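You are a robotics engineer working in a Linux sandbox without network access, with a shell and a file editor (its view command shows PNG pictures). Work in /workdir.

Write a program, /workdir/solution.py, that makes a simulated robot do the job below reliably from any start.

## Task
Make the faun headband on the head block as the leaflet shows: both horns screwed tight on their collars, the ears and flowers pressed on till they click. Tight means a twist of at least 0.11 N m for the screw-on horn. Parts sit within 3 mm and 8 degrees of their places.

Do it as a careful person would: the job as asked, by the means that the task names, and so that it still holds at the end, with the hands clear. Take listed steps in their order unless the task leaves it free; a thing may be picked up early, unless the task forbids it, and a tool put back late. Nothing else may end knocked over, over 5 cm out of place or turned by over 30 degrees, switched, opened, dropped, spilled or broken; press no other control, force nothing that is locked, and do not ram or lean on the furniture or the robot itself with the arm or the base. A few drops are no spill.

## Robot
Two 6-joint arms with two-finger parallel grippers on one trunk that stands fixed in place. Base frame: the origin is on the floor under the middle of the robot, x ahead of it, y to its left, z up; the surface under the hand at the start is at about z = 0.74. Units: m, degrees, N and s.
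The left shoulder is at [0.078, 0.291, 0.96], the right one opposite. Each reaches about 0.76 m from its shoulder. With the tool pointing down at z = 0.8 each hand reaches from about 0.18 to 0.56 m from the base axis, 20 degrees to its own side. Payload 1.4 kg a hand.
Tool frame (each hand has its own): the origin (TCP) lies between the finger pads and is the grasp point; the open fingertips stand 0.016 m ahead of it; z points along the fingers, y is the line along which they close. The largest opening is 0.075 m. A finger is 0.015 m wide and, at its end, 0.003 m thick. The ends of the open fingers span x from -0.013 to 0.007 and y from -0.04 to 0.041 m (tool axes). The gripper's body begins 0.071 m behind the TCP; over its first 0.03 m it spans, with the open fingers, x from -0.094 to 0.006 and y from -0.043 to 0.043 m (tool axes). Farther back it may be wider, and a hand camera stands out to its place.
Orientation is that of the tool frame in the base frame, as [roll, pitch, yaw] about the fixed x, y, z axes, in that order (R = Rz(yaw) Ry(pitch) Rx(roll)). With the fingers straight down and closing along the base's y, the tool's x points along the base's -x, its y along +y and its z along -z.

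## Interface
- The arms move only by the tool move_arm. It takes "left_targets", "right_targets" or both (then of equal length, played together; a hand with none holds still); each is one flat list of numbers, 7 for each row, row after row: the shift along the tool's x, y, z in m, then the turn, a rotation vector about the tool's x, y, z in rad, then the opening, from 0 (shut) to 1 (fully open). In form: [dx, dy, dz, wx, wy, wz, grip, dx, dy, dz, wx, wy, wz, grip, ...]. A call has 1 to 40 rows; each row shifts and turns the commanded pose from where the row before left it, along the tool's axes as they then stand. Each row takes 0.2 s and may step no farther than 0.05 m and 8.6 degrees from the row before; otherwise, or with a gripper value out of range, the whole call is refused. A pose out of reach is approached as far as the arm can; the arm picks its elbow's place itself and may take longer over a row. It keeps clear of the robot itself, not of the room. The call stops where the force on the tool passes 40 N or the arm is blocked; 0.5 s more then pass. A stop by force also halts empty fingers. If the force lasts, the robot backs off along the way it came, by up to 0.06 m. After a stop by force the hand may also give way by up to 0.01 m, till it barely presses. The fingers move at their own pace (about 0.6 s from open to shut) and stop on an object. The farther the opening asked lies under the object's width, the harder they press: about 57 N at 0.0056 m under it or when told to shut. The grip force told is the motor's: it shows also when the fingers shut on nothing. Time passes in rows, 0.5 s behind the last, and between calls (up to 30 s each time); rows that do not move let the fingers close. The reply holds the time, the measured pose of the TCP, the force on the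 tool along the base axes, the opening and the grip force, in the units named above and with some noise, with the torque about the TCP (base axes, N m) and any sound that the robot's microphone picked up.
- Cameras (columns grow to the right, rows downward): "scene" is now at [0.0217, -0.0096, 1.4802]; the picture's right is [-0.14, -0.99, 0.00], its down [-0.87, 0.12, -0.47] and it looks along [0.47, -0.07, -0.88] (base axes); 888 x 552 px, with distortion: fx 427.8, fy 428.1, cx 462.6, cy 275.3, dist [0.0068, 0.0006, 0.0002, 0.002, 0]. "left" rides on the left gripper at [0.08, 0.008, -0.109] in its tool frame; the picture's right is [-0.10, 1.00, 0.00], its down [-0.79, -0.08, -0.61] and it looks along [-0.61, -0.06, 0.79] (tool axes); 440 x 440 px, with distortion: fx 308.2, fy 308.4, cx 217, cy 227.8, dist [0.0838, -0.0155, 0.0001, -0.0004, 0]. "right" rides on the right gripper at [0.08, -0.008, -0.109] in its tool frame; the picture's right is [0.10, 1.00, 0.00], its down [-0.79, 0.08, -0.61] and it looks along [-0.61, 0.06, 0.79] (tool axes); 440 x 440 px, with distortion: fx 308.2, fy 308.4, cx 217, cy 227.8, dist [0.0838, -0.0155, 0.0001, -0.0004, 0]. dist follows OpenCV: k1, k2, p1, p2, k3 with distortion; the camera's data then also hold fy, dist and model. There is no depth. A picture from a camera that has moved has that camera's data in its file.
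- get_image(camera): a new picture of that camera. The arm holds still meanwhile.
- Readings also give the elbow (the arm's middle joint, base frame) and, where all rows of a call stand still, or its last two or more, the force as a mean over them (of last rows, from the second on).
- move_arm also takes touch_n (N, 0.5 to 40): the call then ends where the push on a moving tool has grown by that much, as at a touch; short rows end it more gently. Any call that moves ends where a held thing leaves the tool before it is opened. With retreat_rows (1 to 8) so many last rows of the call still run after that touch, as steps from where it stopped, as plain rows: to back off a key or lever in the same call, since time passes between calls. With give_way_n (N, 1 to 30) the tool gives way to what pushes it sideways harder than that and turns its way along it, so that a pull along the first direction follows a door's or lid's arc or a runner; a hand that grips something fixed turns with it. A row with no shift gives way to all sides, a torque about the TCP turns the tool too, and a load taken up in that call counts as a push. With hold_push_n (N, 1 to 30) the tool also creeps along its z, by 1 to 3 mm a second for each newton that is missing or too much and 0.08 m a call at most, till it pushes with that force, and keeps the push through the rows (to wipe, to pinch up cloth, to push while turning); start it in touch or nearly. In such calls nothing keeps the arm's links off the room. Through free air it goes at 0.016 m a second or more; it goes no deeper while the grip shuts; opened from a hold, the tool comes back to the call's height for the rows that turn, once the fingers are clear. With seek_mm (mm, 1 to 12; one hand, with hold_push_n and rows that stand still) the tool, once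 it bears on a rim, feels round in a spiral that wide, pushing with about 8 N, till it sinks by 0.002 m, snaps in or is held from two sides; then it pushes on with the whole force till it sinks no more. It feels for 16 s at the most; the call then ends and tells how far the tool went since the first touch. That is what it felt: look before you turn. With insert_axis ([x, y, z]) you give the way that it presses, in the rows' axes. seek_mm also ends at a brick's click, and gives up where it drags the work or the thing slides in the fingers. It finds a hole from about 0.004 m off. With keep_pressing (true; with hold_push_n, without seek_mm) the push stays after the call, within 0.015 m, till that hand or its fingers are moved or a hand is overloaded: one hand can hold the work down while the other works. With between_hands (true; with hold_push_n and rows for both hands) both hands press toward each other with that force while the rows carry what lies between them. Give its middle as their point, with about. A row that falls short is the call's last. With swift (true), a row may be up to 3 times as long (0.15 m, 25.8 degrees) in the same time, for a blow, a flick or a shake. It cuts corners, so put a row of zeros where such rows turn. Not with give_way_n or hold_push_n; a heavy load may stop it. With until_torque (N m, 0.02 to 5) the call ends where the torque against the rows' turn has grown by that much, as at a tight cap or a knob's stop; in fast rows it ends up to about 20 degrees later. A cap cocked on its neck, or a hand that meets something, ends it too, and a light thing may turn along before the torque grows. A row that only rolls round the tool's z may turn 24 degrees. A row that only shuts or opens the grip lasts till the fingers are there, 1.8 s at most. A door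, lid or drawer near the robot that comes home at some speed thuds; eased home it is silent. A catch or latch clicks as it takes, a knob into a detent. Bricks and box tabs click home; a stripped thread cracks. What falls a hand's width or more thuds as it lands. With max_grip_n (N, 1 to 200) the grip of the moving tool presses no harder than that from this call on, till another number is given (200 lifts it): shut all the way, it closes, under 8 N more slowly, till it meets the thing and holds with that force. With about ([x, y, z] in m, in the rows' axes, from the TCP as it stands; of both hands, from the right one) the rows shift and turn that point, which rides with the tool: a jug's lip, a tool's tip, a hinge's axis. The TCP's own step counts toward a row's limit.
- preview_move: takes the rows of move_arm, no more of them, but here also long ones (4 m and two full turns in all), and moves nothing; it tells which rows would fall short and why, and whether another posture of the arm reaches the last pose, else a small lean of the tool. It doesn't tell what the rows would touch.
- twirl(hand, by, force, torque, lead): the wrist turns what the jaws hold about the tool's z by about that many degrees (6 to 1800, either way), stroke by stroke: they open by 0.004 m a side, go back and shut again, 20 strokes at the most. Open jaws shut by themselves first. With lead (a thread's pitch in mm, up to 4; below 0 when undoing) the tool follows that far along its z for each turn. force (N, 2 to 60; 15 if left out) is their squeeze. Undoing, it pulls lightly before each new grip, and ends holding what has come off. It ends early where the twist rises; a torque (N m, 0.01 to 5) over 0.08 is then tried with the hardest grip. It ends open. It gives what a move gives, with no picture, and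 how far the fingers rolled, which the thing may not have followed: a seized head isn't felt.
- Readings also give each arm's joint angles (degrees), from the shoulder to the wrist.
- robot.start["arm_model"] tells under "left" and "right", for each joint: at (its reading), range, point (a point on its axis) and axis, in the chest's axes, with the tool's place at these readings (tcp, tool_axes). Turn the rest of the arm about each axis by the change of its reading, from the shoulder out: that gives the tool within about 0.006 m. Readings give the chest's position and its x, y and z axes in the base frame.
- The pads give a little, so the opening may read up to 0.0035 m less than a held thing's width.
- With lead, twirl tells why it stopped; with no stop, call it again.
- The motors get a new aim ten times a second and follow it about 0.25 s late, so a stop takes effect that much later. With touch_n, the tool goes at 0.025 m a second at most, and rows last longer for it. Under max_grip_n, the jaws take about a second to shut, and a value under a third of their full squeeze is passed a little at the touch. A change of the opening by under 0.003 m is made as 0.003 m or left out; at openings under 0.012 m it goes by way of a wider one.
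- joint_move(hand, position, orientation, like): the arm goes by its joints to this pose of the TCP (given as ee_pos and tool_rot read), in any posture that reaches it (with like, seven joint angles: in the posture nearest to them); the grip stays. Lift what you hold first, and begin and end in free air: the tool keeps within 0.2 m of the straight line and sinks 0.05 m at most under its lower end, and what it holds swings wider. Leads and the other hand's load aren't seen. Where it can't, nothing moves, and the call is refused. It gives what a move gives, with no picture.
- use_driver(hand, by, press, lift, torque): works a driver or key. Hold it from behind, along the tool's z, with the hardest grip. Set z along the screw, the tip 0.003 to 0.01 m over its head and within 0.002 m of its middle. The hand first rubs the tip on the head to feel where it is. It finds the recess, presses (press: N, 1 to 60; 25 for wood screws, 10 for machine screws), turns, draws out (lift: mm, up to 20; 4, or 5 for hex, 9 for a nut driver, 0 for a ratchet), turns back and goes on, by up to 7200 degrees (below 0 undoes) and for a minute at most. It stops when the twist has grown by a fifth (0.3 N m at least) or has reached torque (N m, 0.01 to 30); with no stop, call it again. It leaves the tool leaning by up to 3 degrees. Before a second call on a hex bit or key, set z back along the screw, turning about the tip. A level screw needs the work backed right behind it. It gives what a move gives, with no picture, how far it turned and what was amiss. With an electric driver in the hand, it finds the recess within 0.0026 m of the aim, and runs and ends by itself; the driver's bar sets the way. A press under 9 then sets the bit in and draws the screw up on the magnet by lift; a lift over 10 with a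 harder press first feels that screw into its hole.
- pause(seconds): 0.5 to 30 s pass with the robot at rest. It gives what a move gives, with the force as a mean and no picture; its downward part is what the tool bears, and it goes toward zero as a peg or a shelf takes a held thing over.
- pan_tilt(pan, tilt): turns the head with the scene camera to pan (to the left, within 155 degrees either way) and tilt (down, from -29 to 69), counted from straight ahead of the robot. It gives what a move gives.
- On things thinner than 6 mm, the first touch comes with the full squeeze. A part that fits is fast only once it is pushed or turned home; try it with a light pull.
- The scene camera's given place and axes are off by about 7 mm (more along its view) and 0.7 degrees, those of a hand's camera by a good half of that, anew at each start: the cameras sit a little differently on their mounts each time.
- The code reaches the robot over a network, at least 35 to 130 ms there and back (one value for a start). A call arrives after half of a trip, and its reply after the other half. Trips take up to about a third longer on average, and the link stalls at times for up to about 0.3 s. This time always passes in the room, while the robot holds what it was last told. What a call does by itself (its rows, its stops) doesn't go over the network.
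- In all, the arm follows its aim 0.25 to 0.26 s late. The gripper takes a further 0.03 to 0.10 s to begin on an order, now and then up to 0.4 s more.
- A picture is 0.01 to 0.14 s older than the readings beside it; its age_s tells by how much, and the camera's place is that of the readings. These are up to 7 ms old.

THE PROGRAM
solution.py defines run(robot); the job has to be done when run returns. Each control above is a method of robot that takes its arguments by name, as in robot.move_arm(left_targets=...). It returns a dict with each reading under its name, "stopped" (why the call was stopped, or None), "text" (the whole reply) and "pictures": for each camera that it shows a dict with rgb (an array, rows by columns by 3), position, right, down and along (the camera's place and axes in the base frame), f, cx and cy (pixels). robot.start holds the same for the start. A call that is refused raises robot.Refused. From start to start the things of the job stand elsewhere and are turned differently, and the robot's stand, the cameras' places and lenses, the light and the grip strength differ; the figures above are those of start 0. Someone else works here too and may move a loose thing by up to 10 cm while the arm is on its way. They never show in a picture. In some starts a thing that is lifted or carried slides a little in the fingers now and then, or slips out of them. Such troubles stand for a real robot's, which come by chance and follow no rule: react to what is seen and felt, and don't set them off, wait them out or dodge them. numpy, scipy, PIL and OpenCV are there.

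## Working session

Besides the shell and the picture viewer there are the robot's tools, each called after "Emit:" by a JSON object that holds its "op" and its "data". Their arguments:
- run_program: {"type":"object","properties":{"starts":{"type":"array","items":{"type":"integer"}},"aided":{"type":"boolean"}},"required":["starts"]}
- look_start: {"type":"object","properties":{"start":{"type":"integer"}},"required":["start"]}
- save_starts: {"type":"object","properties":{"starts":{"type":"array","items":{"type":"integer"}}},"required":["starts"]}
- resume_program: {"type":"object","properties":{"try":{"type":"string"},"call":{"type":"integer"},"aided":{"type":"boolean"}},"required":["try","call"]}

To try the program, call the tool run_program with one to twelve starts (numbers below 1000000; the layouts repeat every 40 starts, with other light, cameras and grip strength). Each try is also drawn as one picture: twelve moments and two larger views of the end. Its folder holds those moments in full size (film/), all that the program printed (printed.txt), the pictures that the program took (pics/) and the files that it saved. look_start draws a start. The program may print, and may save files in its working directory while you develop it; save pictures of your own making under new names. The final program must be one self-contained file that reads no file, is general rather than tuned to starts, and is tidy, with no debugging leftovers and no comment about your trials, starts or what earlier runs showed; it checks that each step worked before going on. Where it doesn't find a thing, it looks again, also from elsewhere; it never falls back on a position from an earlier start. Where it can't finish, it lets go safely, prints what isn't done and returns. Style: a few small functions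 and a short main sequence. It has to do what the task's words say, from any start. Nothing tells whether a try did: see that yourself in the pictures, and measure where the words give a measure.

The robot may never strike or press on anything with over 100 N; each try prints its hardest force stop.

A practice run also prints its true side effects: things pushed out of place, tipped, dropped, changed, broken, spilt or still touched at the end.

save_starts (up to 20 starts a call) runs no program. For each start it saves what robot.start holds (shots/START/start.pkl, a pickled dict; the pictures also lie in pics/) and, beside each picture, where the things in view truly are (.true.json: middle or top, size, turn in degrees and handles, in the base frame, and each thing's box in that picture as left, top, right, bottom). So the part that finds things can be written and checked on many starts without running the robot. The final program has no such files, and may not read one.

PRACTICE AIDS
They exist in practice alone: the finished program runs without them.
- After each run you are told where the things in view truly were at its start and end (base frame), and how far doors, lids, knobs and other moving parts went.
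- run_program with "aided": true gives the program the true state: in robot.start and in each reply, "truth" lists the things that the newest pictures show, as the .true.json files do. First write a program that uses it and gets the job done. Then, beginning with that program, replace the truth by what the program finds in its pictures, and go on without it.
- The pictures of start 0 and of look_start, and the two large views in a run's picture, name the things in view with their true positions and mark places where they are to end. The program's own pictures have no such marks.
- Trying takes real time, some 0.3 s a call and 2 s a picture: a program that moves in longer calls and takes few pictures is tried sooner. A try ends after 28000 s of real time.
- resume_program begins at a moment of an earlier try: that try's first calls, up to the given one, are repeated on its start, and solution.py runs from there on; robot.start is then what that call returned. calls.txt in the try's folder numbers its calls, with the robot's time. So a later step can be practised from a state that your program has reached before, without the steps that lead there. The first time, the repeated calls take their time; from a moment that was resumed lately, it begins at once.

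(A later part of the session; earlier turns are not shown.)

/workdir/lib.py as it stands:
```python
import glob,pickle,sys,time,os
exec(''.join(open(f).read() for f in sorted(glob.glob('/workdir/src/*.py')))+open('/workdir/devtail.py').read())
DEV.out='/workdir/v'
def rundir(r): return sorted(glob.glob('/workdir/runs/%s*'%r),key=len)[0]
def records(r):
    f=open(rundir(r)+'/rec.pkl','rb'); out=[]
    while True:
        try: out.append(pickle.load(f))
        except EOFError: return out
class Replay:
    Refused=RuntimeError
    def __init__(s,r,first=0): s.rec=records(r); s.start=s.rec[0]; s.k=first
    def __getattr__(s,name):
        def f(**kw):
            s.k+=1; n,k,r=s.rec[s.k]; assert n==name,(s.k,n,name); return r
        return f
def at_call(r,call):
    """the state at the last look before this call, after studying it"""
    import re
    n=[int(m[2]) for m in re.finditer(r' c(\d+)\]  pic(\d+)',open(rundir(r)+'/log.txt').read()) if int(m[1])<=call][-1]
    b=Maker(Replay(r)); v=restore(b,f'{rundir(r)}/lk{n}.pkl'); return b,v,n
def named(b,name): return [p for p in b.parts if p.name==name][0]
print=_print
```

```bash
cd /workdir && cat devtail.py t4.py mk.sh fake.py
```

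```text
# ================================================================ development only
import pickle as _pk, time as _time, os as _os, traceback as _tb, zlib as _zl
np.set_printoptions(precision=2, suppress=True, linewidth=200)
class DEV: t=0; calls=0; pics=0; log=None; rec=None; bench=None; t0=_time.time(); truth=None; out='.'
def say(*a):
    if DEV.log is None: DEV.log=open(DEV.out+'/log.txt','w')
    print(f'[{DEV.t:6.1f} c{DEV.calls}]',*[round(float(x),2) if isinstance(x,(float,np.floating)) else x for x in a],file=DEV.log,flush=True)
def nm(x): return getattr(x,'name','board' if x.shape is BOARD else 'head')
class Spy:
    def __init__(s,robot): s.r=robot; s.start=robot.start; s.Refused=robot.Refused; DEV.rec=open('rec.pkl','wb'); _pk.dump(robot.start,DEV.rec)
    def __getattr__(s,name):
        def f(**kw):
            DEV.calls+=1
            try: r=getattr(s.r,name)(**kw)
            except s.Refused as e: say('REFUSED',name,e); _pk.dump((name,kw,str(e)),DEV.rec); raise
            DEV.t=r.get('t',DEV.t); DEV.last=r if name!='get_image' else getattr(DEV,'last',None); _pk.dump((name,kw,{k:v for k,v in r.items() if k not in('pictures','truth')}),DEV.rec); DEV.rec.flush()
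            if name=='get_image': DEV.pics+=1; DEV.truth=r.get('truth')
            else:
                odd=[l for l in r['text'].splitlines() if not l.startswith(('t:','left_','right_','chest','head pan','right joints allow','left joints allow','stops so far'))]
                if odd or r['stopped']: say('  TEXT',name,r['stopped'],odd)
            return r
        return f
def overlay(b,v,sc=2):
    im=cv2.resize((255*(v.rgb[:,:,::-1]/255)**0.75).astype(np.uint8),None,fx=sc,fy=sc,interpolation=cv2.INTER_CUBIC)
    for t in [b.board,b.head,b.leaflet,*b.arms,*[p for p in b.parts if p.found]]:
        _,uv,n,ln,*_=v.outline(t.shape,t.pose,b.solids(t)); sh=getattr(v,'shares',{}).get(t,1)
        for p,nn,l in zip(uv,n,ln):
            d=nn[::-1]*[1,-1]*min(l,4)/4
            cv2.line(im,tuple(((p-d+.5)*sc*16-8).astype(int)),tuple(((p+d+.5)*sc*16-8).astype(int)),(255,255,0) if sh is None or sh>=.4 else (0,0,255),1,cv2.LINE_AA,4)
    return np.ascontiguousarray(im if v.camera is b.scene else im[::-1,::-1])
def snap(b,v,tag=''):
    cv2.imwrite(f'{DEV.out}/o{DEV.pics:03d}{tag}.jpg',overlay(b,v),[1,85])
def wrap(cls,name,after=None,before=None):
    old=getattr(cls,name)
    def new(s,*a,**k):
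        m=before(s,*a,**k) if before else None
        r=old(s,*a,**k)
        try: after and after(s,r,m,*a,**k)
        except Exception as e: say('DEVERROR',name,repr(e))
        return r
    setattr(cls,name,new)
def tw(T): t=to_twist(T); return np.r_[np.degrees(t[:3]),t[3:]].round(1)
def _look(s,v,m,*a,**k):
    cam=v.camera
    say(f' pic{DEV.pics}',cam.name,'fix',tw(inverse(m)@inverse(s.board.pose)@(cam.parent or cam).pose),' '.join(f'{nm(t).replace("left ","L").replace("right ","R")}:{x:.2f}' for t,x in v.shares.items() if x is not None)); snap(s,v)
    whole=v.paint(s.solids()); got={}
    for t,x in v.shares.items():
        if (x or 0)>0.65:
            own=v.paint([(t.shape,t.pose)])
            for c in set(t.shape.colours)-{'none'}:
                px=(v.tones-cam.tint)[(cv2.erode(np.uint8((own==NUMBER[c])&(whole==own)),np.ones((3,3)))>0)&(v.valid>0)]
                if len(px)>8: got[str(c)]=px[np.random.default_rng(0).integers(len(px),size=40)]
    _pk.dump((cam.name,got),open(DEV.out+'/tones.pkl','ab'))
wrap(Bench,'study',_look,lambda s,v:inverse(s.board.pose)@(v.camera.parent or v.camera).pose)
wrap(Bench,'adopt',lambda s,r,m,fs:say(' adopt',[(p.name,*p.centre.round().tolist(),round(angle(p.pose[:3,2],Z))) for p in m if p.found],'missing',[p.name for p in m if not p.found],'top',max([f.score for f in fs],default=0)),lambda s,fs:[p for p in s.parts if not p.found])
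wrap(Bench,'find_parts',lambda s,r,m,v:snap(s,v,'f'))
def _settle(s,r,m,T,point=(0,0,0),*a,**k): say('  settle',s.name,r,DEV.calls-m,apply(T,point)-apply(s.pose,point),tw(T@inverse(s.pose))[:3])
wrap(Arm,'settle',_settle,lambda *a,**k:DEV.calls)
def dump(b):
    fr=b.belief.frames; skip=('belief','robot','shape','kind','other','camera','span','host')
    return b.belief.cov,[{'spin':f.shape is SPINNING_HORN,**{k:(fr.index(v) if k=='parent' and v else v) for k,v in f.__dict__.items() if k not in skip}} for f in fr]
def save(b,tag):
    _pk.dump(dump(b),open(f'{DEV.out}/ck{DEV.calls}.pkl','wb')); say('CHECKPOINT',tag)
def _picture(s,pic,m,cam):
    _pk.dump((*dump(s),cam.name,{**pic,'rgb':cv2.imencode('.jpg',pic['rgb'],[1,97,7,0x111111])[1]},DEV.truth),open(f'{DEV.out}/lk{DEV.pics}.pkl','wb'))
wrap(Bench,'picture',_picture)
def restore(b,path):
    b.belief.cov,ds,*more=_pk.load(open(path,'rb')); fr=b.belief.frames
    for f,d in zip(fr,ds):
        f.__dict__.update({k:v for k,v in d.items() if k not in('stem',)}); f.parent=None if d['parent'] is None else fr[d['parent']]
    for a in b.arms: a.shape=hand_shape(round(a.opening*4)/4)
    for p in b.parts: p.tried=p.__dict__.pop('mishaps',p.tried)
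    for p in b.parts: p.shape=SPINNING_HORN if p.__dict__.pop('spin',0) else p.kind.shape
    nouns=[p.noun for p in b.parts]; b.parts.sort(key=lambda p:(nouns.index(p.noun),-p.seat[1,3]))
    if more:
        DEV.truth=more[2]; cam=[c for c in (b.scene,*[a.camera for a in b.arms]) if c.name==more[0]][0]
        return View({**more[1],'rgb':cv2.imdecode(more[1]['rgb'],1)},cam)
NAMES={'headband':'vine headband','collar':'moss collar','horn':'screw-on horn','left ear':'left faun ear','right ear':'right faun ear','pink rose':'pink rose','daisy':'white daisy','sunflower':'yellow sunflower','red rose':'red rose'}
def tname(p): return [v for k,v in NAMES.items() if p.name.endswith(k)][0]
def resumed(robot,run,call):
    import glob
    d=sorted(glob.glob('/workdir/runs/%s*'%run),key=len)[0]
    class R: pass
    r=R(); r.start=_pk.load(open(d+'/rec.pkl','rb')); r.Refused=robot.Refused
    s=Spy(r); s.r=robot; b=Maker(s); restore(b,f'{d}/ck{call}.pkl'); DEV.calls=call; return b
def yaw_of(T): return np.degrees(np.arctan2(T[1, 0], T[0, 0]))
def off(p): T=p.offset; return np.r_[np.degrees(T[:2,2]),yaw_of(T),T[:3,3]].round(1)
wrap(Arm,'fingers',lambda s,r,m,*a,**k:a[0]==0 and say('  fingers',s.name,a,'->',s.opening,DEV.last[s.name+'_finger_force']))
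wrap(Planner,'plan',lambda s,r,m,*a,**k:say('PLAN',s.part.name,' | '.join(f'{l.arm.name} w{s.grasps.widths[l.grasp]} {s.grasps.tools[l.grasp][:3,2]} {l.where}' for l in r),round(yaw_of(r[-1].end))))
def _state(tag): return lambda s,r,m,*a,**k:say(tag,[p for p in a if isinstance(p,Part)][0].name,r,off([p for p in a if isinstance(p,Part)][0]),'band',off(s.band),'head',tw(s.head.state)[2:5])
for _n in('lower','is_home','stroke','press'): wrap(Maker,_n,_state(_n.upper()))
wrap(Maker,'pinch',None,lambda s,a,p,tool,*x:setattr(DEV,'tool',tool))
wrap(Maker,'grab',lambda s,r,m,p:say('GRABBED',p.name,p.parent.name,tw(DEV.tool@p.state)))
wrap(Planner,'touch',lambda s,r,m:say('TOUCH',s.part.name,r[0].name,r[2],r[1][:3,1:3].T.ravel()))
wrap(Maker,'survey',lambda s,r,m:save(s,'survey')); wrap(Maker,'fit_on',lambda s,r,m,p:save(s,p.name+' cpu %d'%_time.process_time()))
wrap(Maker,'straighten',lambda s,r,m:say('STRAIGHT',off(s.band),[off(p)[5] for p in s.parts]))
wrap(Maker,'look_with_both',lambda s,r,m:[say('   off',off(p)) for p in s.parts if p.parent in s.arms])

def _push(s,*a,**k): DEV.pushing=True; return s.pose
def _pushed(s,r,m,pt,f,*a,**k): DEV.pushing=False; say('  pushed',f,apply(s.pose,pt)-apply(m,pt),tw(s.pose@inverse(m))[:3],s.heard)
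wrap(Arm,'push',_pushed,_push); DEV.pushing=False
wrap(Arm,'send',lambda s,r,m,*a,**k:DEV.pushing and say('   force',DEV.last[s.name+'_ft_force']))
_print=print
def print(*a,**k):
    if 'file' in k: return _print(*a,**k)
    say('PRINT',*a,[f.name for f in _tb.extract_tb(__import__('sys').exc_info()[2]) if f.name!='new'][2:]); _print(*a)
_run=run; _fit=Maker.fit_on
def _fit_on(s,p):
    try: _fit(s,p)
    except Exception as e:
        print('FAILED',repr(e)); say(_tb.format_exc()[-400:] if not isinstance(e,Trouble) else ''); s.recover(); s.clear_away()
        if p is s.band: raise
Maker.fit_on=_fit_on
def run(robot):
    try: _run(Spy(robot))
    except Exception: say(_tb.format_exc()); _print(_tb.format_exc()[-100:])
cd /workdir; cat src/*.py devtail.py $1 > solution.py
# dry run with an ideal robot and ideal sight: python fake.py start firstpart lastpart
from lib import *
from lib import _print
L=pickle.load(open('layouts.pkl','rb')); s=int(sys.argv[1]); DEV.out=f'/workdir/v/fake{s}'; os.makedirs(DEV.out,exist_ok=True)
class Fake:
    Refused=RuntimeError
    def __init__(f): f.start=records('022')[0]; f.t=0; f.w={'left':75,'right':75}; f.n=0
    def reply(f):
        r=dict(stopped=None,text='heard: click' if DEV.pushing else '',t=f.t); DEV.t=f.t; DEV.calls+=1
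        for a in b.arms:
            q=posture(a.base,f.T[a.name]); fl=-a.sign
            r[a.name+'_joint angles']=np.insert(np.degrees(q)*(fl,1,1,1,fl,fl)+(0,0,0,0,90,0),2,0); r[a.name+'_ee_pos']=chain(a.base,q)[0][:3,3]/1000; r[a.name+'_width']=f.w[a.name]/1000; r[a.name+'_finger_force']=r[a.name+'_ft_force']=0
        DEV.last=r; return r
    def joint_move(f,**k): return f.reply()
    def move_arm(f,**k):
        for a in b.arms:
            for row in np.reshape(k.get(a.name+'_targets',[]),(-1,7)):
                f.T[a.name]=f.T[a.name]@from_twist([*row[3:6],*row[:3]*1000]); f.t+=.2
                f.w[a.name]=row[6]*75 if row[6]>0 else min(f.w[a.name],f.width.get(a.name,0))
        f.t+=.7; return f.reply()
LAG*=0; STIFFNESS*=100
f=Fake(); b=Maker(f); d=L[s]; b.board.state=d['board']; b.leaflet.state=d['leaflet']; f.width={}
for a in b.arms: a.read=np.radians([55*a.sign,0,90,75,0,0]); a.correct(0*a.state,np.zeros(42)); a.aim=a.pose
f.T={a.name:a.pose for a in b.arms}; first,last=int(sys.argv[2]),int(sys.argv[3])
for p,(fo,T,seat) in zip(b.parts,d['parts']): p.seat=seat; p.down=-T[2,:3]; p.found,p.parent,p.state=fo,b.board,T
nouns=[p.noun for p in b.parts]; b.parts.sort(key=lambda p:(nouns.index(p.noun),-p.seat[1,3]))
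for p in b.parts[:first]: p.found,p.parent,p.state,p.done=1,p.host,p.seat,True
class V:
    def __init__(v,c): v.eye=c.pose[:3,3]; f.t+=2; f.n+=1; say(' look',c.name)
    def shows(v,t): return True
Bench.look=lambda s,c:V(c)
def insp(s,p): s.peer(p.centre,[s.peer(p.centre,subject=p).eye],subject=p)
Bench.inspect=insp
def nosearch(s,p): raise Trouble('nowhere')
Bench.search=nosearch
wrap(Maker,'pinch',None,lambda s,a,p,t,w,fo:f.width.update({a.name:w-1}))
wrap(Maker,'poke',None,lambda s,p:f.width.clear())
def _st(s,a,h,t,testing): f.width[a.name]=31; h.state=h.seat
wrap(Maker,'stroke',None,_st)
t0=time.time()
for p in b.parts[first:last+1]:
    t=f.t
    try: b.fit_on(p)
    except Trouble as e: print(s,'FAILED',e); b.clear_away(); p.found,p.parent,p.state,p.done=1,p.host,p.seat,True
    _print(f'{p.noun[:3]}{f.t-t:.0f}',end=' ',flush=True)
if last==12: b.band.state=b.band.state@turn(Y,3); b.straighten(); b.clear_away()
_print('|',s,'t',round(f.t),'looks',f.n,'cpu',round(time.time()-t0))
```

```bash
cd /workdir && cat src/05_belief.py src/03_kin.py && cat src/06_vision.py
```

```text
# ---------------------------------------------------------------- what is known, and how well

class Belief:
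    """One covariance over the errors of all frames."""

    def __init__(self):
        self.cov, self.frames = np.zeros((0, 0)), []

    def add(self, frame, doubt):
        self.frames.append(frame)
        self.cov = block_diag(self.cov, doubt)
        return slice(len(self.cov) - len(doubt), len(self.cov))

    def states(self):
        return [frame.state for frame in self.frames]

    def correct(self, states, step):
        for frame, state in zip(self.frames, states):
            frame.correct(state, step[frame.span])

    def gain(self, slope, weight):
        shared = self.cov @ slope.T
        return shared @ np.linalg.inv(np.eye(len(slope)) + weight @ slope @ shared)

    def narrow(self, slope, weight):
        self.cov = self.cov - self.gain(slope, weight) @ weight @ (slope @ self.cov)
        self.cov = (self.cov + self.cov.T) / 2

    def measure(self, slope, miss, sigma):
        """Takes in one number that is known by other means than a picture."""
        weight = np.eye(1) / sigma ** 2
        self.correct(self.states(), self.gain(slope[None], weight) @ weight @ [miss])
        self.narrow(slope[None], weight)

    def restate(self, span, slope, doubt=0):
        """Replaces some errors by a mix of the present ones, plus new doubt."""
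        self.cov[span] = slope @ self.cov
        self.cov[:, span] = self.cov @ slope.T
        self.cov[span, span] += doubt


class Frame:
    """An uncertain pose that rides on a parent frame."""

    def __init__(self, belief, parent, state, doubt, shape=None):
        self.belief, self.parent, self.state, self.shape = belief, parent, state, shape
        self.span = belief.add(self, doubt)

    @property
    def pose(self):
        return self.parent.pose @ self.state if self.parent else self.state

    @property
    def centre(self):
        return apply(self.pose, self.shape.centre)

    def correct(self, state, step):
        self.state = state @ from_twist(step)

    def slope(self):
        """The twist of this frame for each error in the belief."""
        own = np.eye(6, len(self.belief.cov), self.span.start)
        return own + adjoint(inverse(self.state)) @ self.parent.slope() if self.parent else own

    def slope_from(self, other):
        return self.slope() - adjoint(inverse(self.pose) @ other.pose) @ other.slope()

    def ride_on(self, parent):
        self.belief.restate(self.span, self.slope_from(parent))
        self.parent, self.state = parent, inverse(parent.pose) @ self.pose

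    def loosen(self, degrees, mm, about=None):
        """Allows for a move along the parent's axes, turning about the middle or a given point of this frame."""
        carry = adjoint(pose(self.state[:3, :3].T, self.shape.centre if about is None else about))
        self.belief.cov[self.span, self.span] += carry @ spread(degrees, mm) @ carry.T

    def put(self, parent, T, degrees, mm):
        """Forgets what was known of this frame and starts anew from a pose in the base frame."""
        self.parent, self.state = parent, inverse(parent.pose) @ T if parent else T
        self.belief.restate(self.span, np.zeros((6, len(self.belief.cov))))
        self.loosen(degrees, mm)


class Camera(Frame):
    def __init__(self, belief, parent, state, doubt, name):
        super().__init__(belief, parent, state, doubt)
        self.name, self.tint = name, np.zeros(3, np.float32)


# ---------------------------------------------------------------- kinematics

SHOULDER_OUT, UPPER_ARM, FOREARM, FOREARM_BEND, WRIST = 20.0, 264.0, 252.24, np.radians(13.76), 74.1
TOOL, WRIST_MOTOR, MAST = np.array([44.0, 0, 166.2]), 70, 70
LIMITS = np.radians([(-120, 120), (-60, 118), (27, 170), (-88, 88), (-88, 88), (-118, 118)])


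def spin(axis, radians):
    """Rotation matrices about base axis 0, 1 or 2."""
    i, j = (axis + 1) % 3, (axis + 2) % 3
    R = np.zeros(np.shape(radians) + (3, 3))
    R[..., axis, axis] = 1
    R[..., i, i] = R[..., j, j] = np.cos(radians)
    R[..., j, i], R[..., i, j] = np.sin(radians), -np.sin(radians)
    return R


def chain(base, q):
    """The tool's pose and a point and the axis of each joint, for one or many postures."""
    q = np.moveaxis(np.asarray(q, float), -1, 0)
    swing = spin(2, q[0])
    pitched = swing @ spin(1, q[1] + q[2] + q[3])
    R = pitched @ spin(0, q[4]) @ spin(2, q[5])
    shoulder = base + SHOULDER_OUT * swing[..., 0]
    elbow = shoulder + UPPER_ARM * (swing @ spin(1, q[1]))[..., 2]
    wrist = elbow + FOREARM * (swing @ spin(1, q[1] + q[2] - FOREARM_BEND))[..., 2]
    hub = wrist + WRIST * pitched[..., 2]
    T = np.zeros(R.shape[:-2] + (4, 4))
    T[..., :3, :3], T[..., :3, 3], T[..., 3, 3] = R, hub + R @ TOOL, 1
    points = np.stack([base + 0 * hub, shoulder, elbow, wrist, hub - WRIST_MOTOR * pitched[..., 0], hub], -2)
    axes = np.stack([swing[..., 2], *[swing[..., 1]] * 3, pitched[..., 0], R[..., 2]], -2)
    return T, points, axes


def posture(base, T):
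    """The joint angles for one or many tool poses."""
    R = T[..., :3, :3]
    x, y, z = np.moveaxis(T[..., :3, 3] - R @ TOOL - base, -1, 0)
    swing = np.arctan2(y, x)
    M = spin(2, -swing) @ R
    pitch = np.arctan2(M[..., 0, 2], M[..., 2, 2]) % (2 * np.pi)
    out, up = np.hypot(x, y) - SHOULDER_OUT - WRIST * np.sin(pitch), z - WRIST * np.cos(pitch)
    bend = np.arccos(np.clip((out ** 2 + up ** 2 - UPPER_ARM ** 2 - FOREARM ** 2) / (2 * UPPER_ARM * FOREARM), -1, 1))
    lift = np.arctan2(out, up) - np.arctan2(FOREARM * np.sin(bend), UPPER_ARM + FOREARM * np.cos(bend))
    elbow = bend + FOREARM_BEND
    return np.stack([swing, lift, elbow, pitch - lift - elbow, -np.arcsin(np.clip(M[..., 1, 2], -1, 1)),
                     np.arctan2(M[..., 1, 0], M[..., 1, 1])], -1)


def jacobian(base, q, at):
    """Turn and shift of the point `at`, in base axes, for each joint's radian."""
    _, points, axes = chain(base, q)
    return np.vstack([axes.T, np.cross(axes, at - points).T])


def load(base, q):
    """The share of a typical full load that the arm's weight puts on each joint."""
    T, points, axes = chain(base, q)
    ends = np.concatenate([points[..., [2, 3, 5, 5], :], apply(T, (-30, 0, -80))[..., None, :]], -2)
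    masses = np.array([1.25, 0.75, 0.3, 0.3, 0.7]) * (np.arange(5) >= np.arange(6)[:, None] - 1)
    lever = masses @ ends - masses.sum(1)[:, None] * points
    return (np.cross(Z, lever) * axes).sum(-1) / (1, 700, 600, 100, 40, 10)


# ---------------------------------------------------------------- seeing

# Bits of edge. The rows tell how far each moves along its normal for a twist of the thing.
Outline = namedtuple('Outline', 'points pixels normals lengths colours rows')
Tripod = namedtuple('Tripod', 'pose tint')


def sample(image, at):
    flat = np.clip(at, -9, 9999).reshape(len(at), -1, 2).astype(np.float32)
    return cv2.remap(image, flat, None, cv2.INTER_LINEAR).reshape(at.shape[:-1] + image.shape[2:])


def tones_of(rgb):
    r, g, b = cv2.split(np.log(np.float32(rgb) + 8))
    return cv2.merge([(r + g + b) / 3, r - 1.4 * g + 0.4 * b, g - b])


def likeness(tones, colour):
    mean, scatter = np.float32(COLOURS[colour])
    return 1 / (1 + (((tones - mean) / scatter) ** 2).sum(-1) ** 2 / 50)


def contrast_of(tones, ground):
    return np.linalg.norm((tones - ground) / np.float32([0.3, 0.08, 0.16]), axis=-1).clip(0, 1)


def camera_pose(picture):
    axes = Rotation.from_matrix(np.c_[picture['right'], picture['down'], picture['along']]).as_matrix()
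    return pose(axes, 1000 * np.asarray(picture['position']))


class View:
    """One picture, freed of lens distortion. It holds as long as its camera does not move."""

    def __init__(self, picture, camera):
        self.camera, self.shares = camera, {}
        self.f, self.c = np.array([picture['f'], picture.get('fy', picture['f'])]), np.array([picture['cx'], picture['cy']])
        self.size = np.array(picture['rgb'].shape[1::-1])
        K = np.r_[np.c_[np.diag(self.f), self.c], [Z]]
        at = cv2.initUndistortRectifyMap(K, np.array(picture.get('dist', np.zeros(5))), None, K, self.size, cv2.CV_32FC2)[0]
        self.rgb = cv2.remap(np.float32(picture['rgb']), at, None, cv2.INTER_CUBIC, borderMode=cv2.BORDER_REPLICATE).clip(0, 255)
        self.valid = np.float32(((at > 3) & (at < self.size - 4)).all(-1))
        self.tones, self.contrast = tones_of(cv2.GaussianBlur(self.rgb, (0, 0), 0.8)), np.ones_like(self.valid)

    @property
    def eye(self):
        return self.camera.pose[:3, 3]

    def shows(self, thing):
        return self.shares.get(thing, 0) >= 0.5

    def denies(self, thing):
        return self.shares.get(thing, 1) < 0.5

    def project(self, points):
        """Pixel and depth of points."""
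        seen = apply(inverse(self.camera.pose), points)
        return seen[..., :2] / np.maximum(seen[..., 2:], 1) * self.f + self.c, seen[..., 2]

    def rays(self, pixels):
        flat = (pixels - self.c) / self.f
        return np.insert(flat, 2, 1, axis=-1) @ self.camera.pose[:3, :3].T

    def at_height(self, pixels, z):
        rays = self.rays(pixels)
        return self.eye + rays * (z - self.eye[2]) / np.minimum(rays[..., 2:], -1e-3)

    def plane(self, z):
        return self.at_height(np.dstack(np.meshgrid(*map(np.arange, self.size))), z)

    def blobs(self, colours, allowed, size, count):
        """The pixels around which these colours are denser than farther off."""
        like = np.max([likeness(self.tones - self.camera.tint, colour) for colour in colours], axis=0)
        density = np.subtract(*(cv2.GaussianBlur(like * self.contrast * allowed, (0, 0), blur) for blur in (size / 3.5, size / 1.3)))
        for _ in range(count):
            _, peak, _, pixel = cv2.minMaxLoc(density)
            if peak > 0.05:
                cv2.circle(density, pixel, int(1.8 * size), 0, -1)
                yield np.array(pixel, float)

    def paint(self, solids, corner=(0, 0), size=None, scale=1.0):
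        """A picture of colour numbers for (shape, pose) pairs; 0 is empty, 255 is 'none'."""
        image, patches = np.zeros((self.size if size is None else size)[::-1], np.uint8), []
        for shape, T in solids:
            pixels, depth = self.project(apply(T, shape.points))
            pixels, first = np.int32((((pixels - corner + 0.5) * scale - 0.5) * 8).clip(-1e5, 1e5)), 0
            for colour, points in shape.pieces:
                span, first = slice(first, first + len(points)), first + len(points)
                if depth[span].min() > 5:
                    patches.append((depth[span].mean() + 1000 * (colour == 'board'), NUMBER.get(colour, 255), pixels[span]))
        for _, number, pixels in sorted(patches, key=lambda patch: -patch[0]):
            cv2.fillConvexPoly(image, cv2.convexHull(pixels), number, shift=3)
        return image

    def balance(self, solids):
        """Takes the camera's brightness and colour cast from the board."""
        board = (self.paint(solids) == NUMBER['board']) & (self.valid > 0)
        board &= likeness((self.tones - self.camera.tint + COLOURS['board'][0]) / 2, 'board') > 0.5
        for tones, usable in ((slice(1), board), (slice(1, 3), board & (self.rgb.max(-1) < 245))):
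            if usable.sum() > 3000:
                self.camera.tint[tones] = (np.median(self.tones[usable], axis=0) - COLOURS['board'][0])[tones]

    def match(self, shape, poses, shifts, hidden):
        """How well the colours of a shape meet the picture, for each pose moved by each shift."""
        centre = apply(poses[0], shape.centre)
        slides = self.project(centre + shifts)[0] - self.project(centre)[0]
        pixels = self.project(apply(np.array(poses), shape.points))[0].reshape(-1, 2).clip(-20, self.size + 20)
        scale = min(1.0, max(60 / (np.ptp(pixels, axis=0).max() + 1), 0.35))
        corner, slack = pixels.min(0) - 5 / scale, min(int(abs(slides).max() * scale) + 1, 60)
        size = np.int32(np.ptp(pixels, axis=0) * scale) + 11
        grid = corner + (np.dstack(np.meshgrid(*map(np.arange, size + 2 * slack))) - slack + 0.5) / scale - 0.5
        tones, shown = sample(self.tones, grid) - self.camera.tint, sample(self.valid * ~hidden, grid)
        contrast, scores = sample(self.contrast, grid), []
        maps = {colour: (likeness(tones, colour) * contrast - 0.4) * shown for colour in set(shape.colours) - {'none'}}
        for T in poses:
            image = self.paint([(shape, T)], corner, size, scale)
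            around = cv2.dilate(image, np.ones((9, 9))) * (cv2.dilate(image, np.ones((3, 3))) == 0)
            met, total = 0, 0
            for colour, like in maps.items():
                inside, outside = image == NUMBER[colour], around == NUMBER[colour]
                stamp = inside / (inside.sum() + 1) - outside / (outside.sum() + 0.2 * inside.sum() + 1)
                weight = (inside.sum() + 1e-6) ** 0.4
                met, total = met + cv2.matchTemplate(like, np.float32(weight * stamp), cv2.TM_CCORR), total + weight
            scores.append(sample(met, slides * scale + slack) / total)
        return np.array(scores)

    def outline(self, shape, T, others):
        """The bits of edge that should show against another colour."""
        bits = shape.rim(apply(inverse(T), self.eye))
        points = apply(T, shape.middle[bits])
        pixels, depth = self.project(points)
        keep = (depth > 20) & (sample(self.valid, pixels) > 0.9)
        bits, points, pixels, depth = bits[keep], points[keep], pixels[keep], depth[keep]
        run = self.project(points + shape.run[bits] @ T[:3, :3].T)[0] - pixels
        inward = self.project(points + unit(apply(T, shape.centres[shape.piece[bits]]) - points))[0] - pixels
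        normals = unit(run)[:, ::-1] * (1, -1)
        normals *= -np.sign((normals * inward).sum(1, keepdims=True))
        eye, rays = self.eye, self.rays(np.vstack([pixels - 1.2 * normals, pixels + 0.8 * normals, pixels + 2.5 * normals]))
        nearest, met = np.full(len(rays), np.inf), np.full(len(rays), '', 'U8')
        mine = np.zeros(len(rays), bool)
        for solid, place in [(shape, T), *others]:
            far, piece = solid.hit(apply(inverse(place), eye), rays @ place[:3, :3])
            closer = far < nearest
            nearest[closer], met[closer], mine[closer] = far[closer], solid.colours[piece[closer]], place is T
        own, met = shape.colours[shape.piece[bits]], met.reshape(3, -1)
        alike = (met == own) | (mine.reshape(3, -1) & shape.blends)
        keep = (own != 'none') & alike[0] & ~alike[1:].any(0) & (nearest.reshape(3, -1)[2] > depth - 5)
        points, normals, relative = shape.middle[bits[keep]], normals[keep], inverse(self.camera.pose) @ T
        seen, across = apply(relative, points), normals * self.f
        slopes = np.c_[across, -(across * seen[:, :2]).sum(1) / seen[:, 2]] / seen[:, 2:] @ relative[:3, :3]
        return Outline(points, pixels[keep], normals, np.linalg.norm(run[keep], axis=1).clip(0, 6), own[keep],
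                       np.c_[np.cross(points, slopes), slopes])

    def edges(self, outline, reach):
        """The offset of the likeliest edge along each normal, the trust in it, and the share of the outline that is met."""
        steps = np.arange(-int(2 * reach) - 6, int(2 * reach) + 7) / 2
        at = outline.pixels[:, None] + steps[:, None] * outline.normals[:, None]
        rgb = sample(self.rgb, at)
        change = 300 * np.linalg.norm(gaussian_filter1d(rgb, 1.4, axis=1, order=1), axis=2) / (rgb.mean(2).clip(0, 110) + 30)
        tones, like = sample(self.tones, at) - self.camera.tint, np.zeros(change.shape)
        for colour in set(outline.colours):
            like[outline.colours == colour] = likeness(tones[outline.colours == colour], colour)
        here, before, after, steps = change[:, 6:-6], change[:, 5:-7], change[:, 7:-5], steps[6:-6]
        good = ((here >= before) & (here > after) & (here > 3)) * here / (here + 10) * sample(self.valid, at[:, 6:-6])
        good = good * (0.05 + like[:, 2:-10]) * (1.2 - like[:, 11:-1]) * np.exp(-0.85 * (steps / reach) ** 2)
        best = np.arange(len(good)), good.argmax(1)
        fine = (before - after)[best] / np.minimum((before + after - 2 * here)[best], -1e-6) / 4
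        offsets, good = np.where(good[best] > 0, steps[best[1]] + fine, 0), good[best]
        share = np.average((good > 0.1) & (abs(offsets) < 1.2), weights=outline.lengths)
        return offsets, good * outline.lengths / (1 + (4 * offsets / reach) ** 2) / reach, share

    def pull(self, thing, others, start, sigmas):
        """Pulls a thing's outline onto the picture, looking for it within so many standard deviations."""
        belief, reach = thing.belief, None
        step = np.zeros(len(belief.cov))
        while reach is None or reach > 1.5:
            outline, slope = self.outline(thing.shape, thing.pose, others), thing.slope_from(self.camera)
            rows, doubt = outline.rows, slope @ belief.cov @ slope.T
            if outline.lengths.sum() < 25:
                return None
            if reach is None:
                reach = min(sigmas * (1 + np.sqrt(((rows @ doubt) * rows).sum(1).mean())), 16 if sigmas < 4 else 90)
            if reach > 16:
                slides = lattice((reach, reach), 2)
                shifts = slides / self.f * self.project(thing.centre)[1] @ self.camera.pose[:3, :2].T
                offsets = outline.normals @ slides[self.match(thing.shape, [thing.pose], shifts, self.covered(others, thing.centre)).argmax()]
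                trust, reach = outline.lengths / outline.lengths.sum(), 12
            else:
                offsets, trust, share = self.edges(outline, max(reach, 2.5))
                reach *= 0.75
            weight, drive = rows.T @ (rows * trust[:, None]), rows.T @ (trust * offsets)
            flaw = self.flaw(outline.points, inverse(self.camera.pose) @ thing.pose)
            damping = np.linalg.inv(np.eye(6) + weight @ flaw)
            weight = damping @ weight
            step = belief.gain(slope, weight) @ (damping @ drive + weight @ slope @ step)
            belief.correct(start, step)
        surprise = (slope @ step) @ np.linalg.solve(doubt + flaw, slope @ step)
        return share - 0.04 * max(np.sqrt(surprise) - 3, 0), step, slope, weight

    def fit(self, thing, others, least=0.5):
        """Keeps the best fit if that share of the outline is met. Returns the share, or None if the thing is out of sight."""
        belief, start, best = thing.belief, thing.belief.states(), None
        for sigmas in (3, 7, 1.6):
            result = self.pull(thing, others, start, sigmas)
            belief.correct(start, np.zeros(len(belief.cov)))
            if result and (not best or result[0] > best[0] + 0.04):
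                best = result
            if not best or best[0] > 0.75:
                break
        if best and best[0] >= least:
            belief.correct(start, best[1])
            belief.narrow(*best[2:])
        return best and best[0]

    def flaw(self, points, relative):
        """The doubt that stays in any fit, since models and edges are slightly off."""
        middle = points.mean(0)
        ray = apply(relative, middle) @ relative[:3, :3]
        far, size = np.linalg.norm(ray), np.linalg.norm(points.std(0))
        blur = np.hypot(0.12, 0.2 * far / self.f[0])
        doubt = spread(np.degrees(blur / size), blur) + block_diag(np.zeros((3, 3)), np.outer(ray, ray) * (1.5 * blur / size) ** 2)
        return adjoint(shift(middle)) @ doubt @ adjoint(shift(middle)).T

    def covered(self, solids, at):
        """The pixels taken by solids, as far as they may lie in front of a point."""
        far = np.linalg.norm(at - self.eye)
        return self.paint([(shape, T) for shape, T in solids
                           if shape is not BOARD and np.linalg.norm(apply(T, shape.centre) - self.eye) < far]) > 0

    def keep(self, solids):
        """A copy for finding what stands out from the table. It stays true when the camera and these solids move on."""
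        kept, reach = copy.copy(self), np.clip(45 * self.f[0] / (self.eye[2] - TABLE), 1, 100)
        ground = tones_of(cv2.medianBlur(np.uint8(self.rgb), 2 * int(reach) + 1))
        kept.camera, kept.solids = Tripod(self.camera.pose, self.camera.tint.copy()), solids
        kept.contrast = contrast_of(self.tones, ground)
        return kept
```

```bash
cd /workdir && cat lib.py ed.py lg.sh ins.py; grep -n "^def " src/01_geometry.py; ls runs | tail -5
```

```text
import glob,pickle,sys,time,os
exec(''.join(open(f).read() for f in sorted(glob.glob('/workdir/src/*.py')))+open('/workdir/devtail.py').read())
DEV.out='/workdir/v'
def rundir(r): return sorted(glob.glob('/workdir/runs/%s*'%r),key=len)[0]
def records(r):
    f=open(rundir(r)+'/rec.pkl','rb'); out=[]
    while True:
        try: out.append(pickle.load(f))
        except EOFError: return out
class Replay:
    Refused=RuntimeError
    def __init__(s,r,first=0): s.rec=records(r); s.start=s.rec[0]; s.k=first
    def __getattr__(s,name):
        def f(**kw):
            s.k+=1; n,k,r=s.rec[s.k]; assert n==name,(s.k,n,name); return r
        return f
def at_call(r,call):
    """the state at the last look before this call, after studying it"""
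    import re
    n=[int(m[2]) for m in re.finditer(r' c(\d+)\]  pic(\d+)',open(rundir(r)+'/log.txt').read()) if int(m[1])<=call][-1]
    b=Maker(Replay(r)); v=restore(b,f'{rundir(r)}/lk{n}.pkl'); return b,v,n
def named(b,name): return [p for p in b.parts if p.name==name][0]
print=_print
import glob
def sub(f,a,b):
    f=glob.glob('/workdir/src/%s_*'%f)[0] if f[:2].isdigit() else '/workdir/'+f
    s=open(f).read(); assert s.count(a)==1,(f,s.count(a),a); open(f,'w').write(s.replace(a,b))
def between(f,a,b,new):
    f=glob.glob('/workdir/src/%s_*'%f)[0] if f[:2].isdigit() else '/workdir/'+f
    s=open(f).read(); assert s.count(a)==1,(f,s.count(a),a); i=s.index(a); j=s.index(b,i+1) if b else len(s); open(f,'w').write(s[:i]+new+s[j:])
# lg.sh run fromcall tocall [pattern to drop]
d=$(ls -d /workdir/runs/$1* | head -1); awk -v a=$2 -v b=$3 '{if(match($0,/ c[0-9]+\]/)) c=substr($0,RSTART+2,RLENGTH-3)+0; if(c>=a&&c<=b) print}' $d/log.txt | grep -vE "${4:-settle}" | tr -s ' ' | cut -c1-${W:-200}
import re,sys,glob,numpy as np
# each lowering: hover offset of last look (+ later settle), result
for run in sys.argv[2:]:
  for d in sorted(glob.glob('/workdir/runs/%s'%run)):
    L=open(d+'/log.txt').read().splitlines(); name=None; seq=[]; out={}
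    lastc=0; prev=None; st=[]
    for l in L:
        m=re.match(r'\[ *([\d.]+) c(\d+)\] +(.*)',l)
        if not m: continue
        t,c,x=float(m[1]),int(m[2]),m[3]
        if x.startswith('PLAN'): name=re.match(r'PLAN (.*?) (left|right) w',x)[1]; prev=None; st=[]
        if x.startswith('settle'): st.append((x.split()[2][0],int(x.split()[3]),c))
        if x.startswith('off'):
            v=[float(a) for a in re.findall(r'-?\d+\.?\d*',x)]
            if st and prev and c-st[-1][2]==3:
                out.setdefault(name,[]).append(f"c{c} {''.join(a+str(n) for a,n,_ in st)} ({prev[3]},{prev[4]},{prev[5]})>({v[3]},{v[4]},{v[5]})"); st=[]; prev=None
            else: prev=v
    for k,v in out.items():
        if re.search(sys.argv[1],k): print(d[-7:],k,len(v)); [print('   ',a) for a in v[:7]+v[7:][-1:]]
28:def unit(v):
33:def pose(axes=None, at=(0, 0, 0)):
41:def shift(v):
45:def turn(axis, degrees, about=(0, 0, 0)):
50:def inverse(T):
54:def apply(T, points):
61:def from_twist(twist):
65:def to_twist(T):
69:def adjoint(T):
75:def angle(a, b):
79:def distances(a, b):
84:def lattice(halves, step):
89:def spread(degrees, mm):
023_start6
023_start7
023_start9
024_start2
024_start7
```

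```bash
cd /workdir && cp -r src src_024 && grep -l seek_mm runs/*/calls.txt | head; head -c 600 runs/024_start7/calls.txt; cat q5.py; cat q7.py; python ins.py "ear|rose|daisy|sun" '024_start7' | head -50
```

```text
1 2.9 s joint_move
2 5.0 s move_arm
3 8.4 s move_arm
4 9.2 s joint_move
5 11.7 s move_arm
6 14.9 s move_arm
7 16.2 s pan_tilt
8 16.3 s get_image
9 38.4 s move_arm
10 38.6 s get_image
11 39.9 s move_arm
12 40.0 s get_image
13 43.7 s move_arm
14 43.8 s get_image
15 47.4 s move_arm
16 47.5 s get_image
17 54.9 s move_arm
18 55.0 s get_image
19 60.3 s move_arm
20 60.4 s get_image
21 66.4 s move_arm
22 66.5 s get_image
23 70.2 s move_arm
24 70.3 s get_image
25 73.3 s move_arm
26 73.4 s get_image
27 76.2 s move_arm
28 76.4 s get_image
29 77.7 s move_arm
30 77.8 s get_image
31 82.7 s move_arm
32 87.3 from lib import *
import re
def strokes(run):
    out=[];n=None
    for l in open(rundir(run)+'/log.txt'):
        m=re.search(r'\]  pic(\d+)',l)
        if m: n=int(m[1])
        m=re.search(r'STROKE (\w+ horn)',l)
        if m: out.append((n,m[1]))
    return out
if __name__=='__main__':
  for run in ('024_start2','024_start7'):
    b=Maker(Replay(run)); last=None
    for n,name in strokes(run):
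        v=restore(b,f'{rundir(run)}/lk{n}.pkl'); h=named(b,name)
        if name!=last: print('\n',run,name,n); last=name
        ts=[t for t in DEV.truth if 'horn' in t['name'] and np.linalg.norm(1000*np.array(t['centre'])-h.centre)<40]
        print((round((ts[0]['yaw']+90-yaw_of(b.band.pose)+180)%360-180),round(1000*ts[0]['centre'][2]-949,1)) if ts else None,end=' ')
from lib import *
def moves(run,side):
    R=records(run); b=Maker(Replay(run)); a=b.arms[side=='right']; aim=a.aim; prev=a.read; out=[]
    for k,(n,kw,r) in enumerate(R[1:],1):
        if n=='get_image' or isinstance(r,str): continue
        aims=[]
        if n=='joint_move' and kw['hand']==side: aim=pose(Rotation.from_euler('xyz',kw['orientation'],degrees=True).as_matrix(),1000*np.array(kw['position']))
        for row in np.reshape(kw.get(side+'_targets',[]),(-1,7)):
            aim=aim@from_twist([*row[3:6],*row[:3]*1000]); aims.append(aim)
        q=a.angles(r)
        if len(aims)>3 and not r['stopped']: out.append(dict(k=k,aims=posture(a.base,np.array(aims)),q=q,prev=prev,load=load(a.base,q),F=r[side+'_ft_force'],M=r[side+'_wrist_torque'],base=a.base))
        prev=q
    return out
if __name__=='__main__':
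  for run in sys.argv[1:]:
    for side in ('left','right'):
        M=moves(run,side); X=[];Y=[]
        for m in M:
            J=jacobian(m['base'],m['q'],chain(m['base'],m['q'])[0][:3,3]); X.append(-J.T@np.r_[1000*np.array(m['M']),m['F']]/STIFFNESS); Y.append(m['aims'][-1]-m['q'])
        X,Y=np.degrees(X),np.degrees(Y); ks=np.array([m['k'] for m in M])
        print(run,side,'slope',np.array([np.polyfit(np.diff(Y[:,j]),np.diff(X[:,j]),1)[0] for j in range(6)]))
        for part in np.array_split(np.flatnonzero(ks<1600),5): print('  ',ks[part[0]],np.median((Y-X)[part],0),'sd',(Y-X)[part].std(0))
_start7 left ear 1
    c840 F10F10F10 (0.4,0.1,12.4)>(-0.3,0.5,2.5)
_start7 right ear 1
    c939 T4T2T0 (0.5,0.4,13.0)>(-0.2,0.2,7.6)
_start7 left pink rose 1
    c1009 F10T4T0 (0.0,-0.0,9.7)>(-0.2,0.5,2.0)
_start7 right pink rose 4
    c1075 F10F10F10 (0.2,-0.3,8.3)>(-0.2,-0.0,7.3)
    c1155 T6T3T3 (-0.4,-0.7,10.4)>(-0.2,1.0,6.8)
    c1169 T5T0 (0.1,0.6,10.3)>(-0.2,0.9,7.2)
    c1180 T2T0 (-0.0,0.1,10.2)>(-0.5,-1.2,2.1)
_start7 left daisy 1
    c1243 T5F10F10 (-0.3,-0.4,10.1)>(-0.7,0.2,2.1)
_start7 right daisy 4
    c1288 T8T0 (-0.4,-0.6,10.0)>(0.8,-1.1,8.1)
    c1325 F10F10T6 (-1.1,0.2,9.4)>(3.3,0.5,8.7)
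    c1335 T1T0 (-0.1,-0.6,9.4)>(0.8,-0.0,7.0)
    c1376 F10F10F10 (0.9,-0.2,9.3)>(-0.5,0.4,3.2)
_start7 sunflower 3
    c1445 F10F10F10 (4.0,0.8,12.3)>(-0.6,1.3,7.3)
    c1464 F10T0 (0.1,-0.2,10.4)>(-0.7,0.2,7.1)
    c1502 T7F10F10 (-0.6,-0.7,10.4)>(-1.3,0.5,4.1)
_start7 red rose 2
    c1544 T4T1T1 (0.8,0.1,11.2)>(1.0,1.7,7.7)
    c1566 T5T6T0 (0.1,-0.2,9.9)>(-0.1,1.4,6.4)
```

```bash
cd /workdir && cat > q8.py <<'E'
from lib import *
for r in ('024_start7','024_start2'):
    R=records(r); t=0; import collections; tot=collections.Counter(); n=collections.Counter()
    for name,kw,rep in R[1:]:
        if isinstance(rep,str): print('refused',name,rep[:100]); continue
        key=name
        if name=='move_arm':
            rows=len([v for k,v in kw.items() if k.endswith('targets')][0])//7
            key='fingers' if rows==1 else 'settle' if rows==4 else 'short' if rows<10 else 'long'
        if 't' in rep: tot[key]+=rep['t']-t; t=rep['t']
        n[key]+=1
    print({k:(n[k],round(tot[k])) for k in n})
E
python q8.py; grep CHECKPOINT runs/024_start7/log.txt; grep PLAN runs/024_start7/log.txt | cut -c1-170 | tail -32
```

```text
{'joint_move': (8, 9), 'short': (152, 376), 'long': (274, 1694), 'pan_tilt': (1, 1), 'get_image': (427, 0), 'fingers': (199, 456), 'settle': (531, 916)}
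{'joint_move': (6, 7), 'short': (408, 1023), 'long': (323, 2047), 'pan_tilt': (1, 1), 'get_image': (1066, 0), 'fingers': (183, 414), 'settle': (2668, 4218)}
[ 119.3 c45] CHECKPOINT survey
[ 190.0 c83] CHECKPOINT headband cpu 37
[ 275.4 c127] CHECKPOINT left collar cpu 51
[ 348.5 c168] CHECKPOINT right collar cpu 63
[1106.3 c444] CHECKPOINT left horn cpu 136
[1851.9 c736] CHECKPOINT right horn cpu 221
[2120.8 c860] CHECKPOINT left ear cpu 274
[2350.1 c956] CHECKPOINT right ear cpu 329
[2466.4 c1015] CHECKPOINT left pink rose cpu 347
[2775.5 c1186] CHECKPOINT right pink rose cpu 426
[2884.7 c1249] CHECKPOINT left daisy cpu 444
[3095.2 c1382] CHECKPOINT right daisy cpu 479
[3294.0 c1508] CHECKPOINT sunflower cpu 509
[3407.4 c1572] CHECKPOINT red rose cpu 534
[ 455.4 c206] PLAN left horn right w32 [ 0.19  0.84 -0.51] seat 0
[1124.5 c450] PLAN right horn right w32 [ 0.  1. -0.] table | right w32 [ 0.    0.97 -0.26] seat 0
[1157.2 c460] PLAN right horn right w32 [0.04 1.   0.03] table | right w32 [ 0.    0.97 -0.26] seat 0
[1190.8 c470] PLAN right horn right w32 [ 0.    0.97 -0.26] seat 0
[1242.5 c490] PLAN right horn right w32 [ 0.48  0.84 -0.26] seat 0
[1262.5 c500] PLAN right horn right w32 [ 0.48  0.85 -0.24] seat 0
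[1867.8 c741] PLAN left ear right w22 [-0.87 -0.5   0.  ] table | right w22 [-0.87  0.5   0.  ] air | left w37 [ 0.26 -0.86 -0.45] seat 0
[1901.3 c752] PLAN left ear right w22 [-0.87 -0.5  -0.02] table | right w22 [-0.87  0.5   0.  ] air | left w37 [ 0.26 -0.86 -0.45] seat 0
[1938.0 c763] PLAN left ear right w22 [-0.97  0.26  0.  ] air | left w37 [ 0.26 -0.86 -0.45] seat 0
[1965.3 c775] PLAN left ear right w22 [-0.96  0.28 -0.02] air | left w37 [ 0.26 -0.86 -0.45] seat 0
[1986.3 c779] PLAN left ear left w37 [ 0.26 -0.86 -0.45] seat 0
[2015.4 c795] PLAN left ear left w37 [ 0.28 -0.85 -0.45] seat 0
[2144.0 c866] PLAN right ear right w22 [-1.  0.  0.] table | left w22 [-0.71 -0.71  0.  ] air | right w37 [ 0.71  0.63 -0.33] seat 0
[2169.6 c876] PLAN right ear right w22 [-1.   -0.02 -0.  ] table | left w22 [-0.71 -0.71  0.  ] air | right w37 [ 0.71  0.63 -0.33] seat 0
[2200.7 c886] PLAN right ear left w22 [-0.71 -0.71  0.  ] air | right w37 [ 0.71  0.63 -0.33] seat 0
[2240.2 c900] PLAN right ear left w22 [-0.71 -0.71  0.04] air | right w37 [ 0.71  0.63 -0.33] seat 0
[2260.4 c904] PLAN right ear right w37 [ 0.71  0.63 -0.33] seat 0
[2291.4 c918] PLAN right ear right w37 [ 0.7   0.64 -0.31] seat 0
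[2386.2 c967] PLAN left pink rose left w27 [-0.   -0.26 -0.97] seat 15
[2409.6 c980] PLAN left pink rose left w27 [ 0.   -0.31 -0.95] seat 15
[2518.1 c1030] PLAN right pink rose right w27 [-0.    0.34 -0.94] seat 0
[2636.0 c1106] PLAN right pink rose right w27 [-0.11  0.3  -0.95] table | right w27 [ 0.68 -0.18 -0.71] seat 75
[2675.0 c1117] PLAN right pink rose right w27 [ 0.35  0.61 -0.71] seat 0
[2696.7 c1129] PLAN right pink rose right w27 [ 0.39  0.57 -0.72] seat 15
[2791.3 c1191] PLAN left daisy left w27 [ 0.48 -0.13 -0.87] seat 15
[2812.0 c1203] PLAN left daisy left w27 [ 0.49 -0.15 -0.86] seat 30
[2910.3 c1256] PLAN right daisy left w27 [ 0.   -0.5  -0.87] seat 75
[2930.6 c1268] PLAN right daisy left w27 [-0.   -0.48 -0.88] seat 75
[3112.6 c1388] PLAN sunflower left w27 [ 0.35  0.61 -0.71] seat -60
[3136.0 c1401] PLAN sunflower left w27 [ 0.34  0.57 -0.74] seat -60
[3313.7 c1513] PLAN red rose right w27 [ 0.35  0.61 -0.71] seat 15
[3334.3 c1523] PLAN red rose right w27 [ 0.35  0.6  -0.72] seat 15
```

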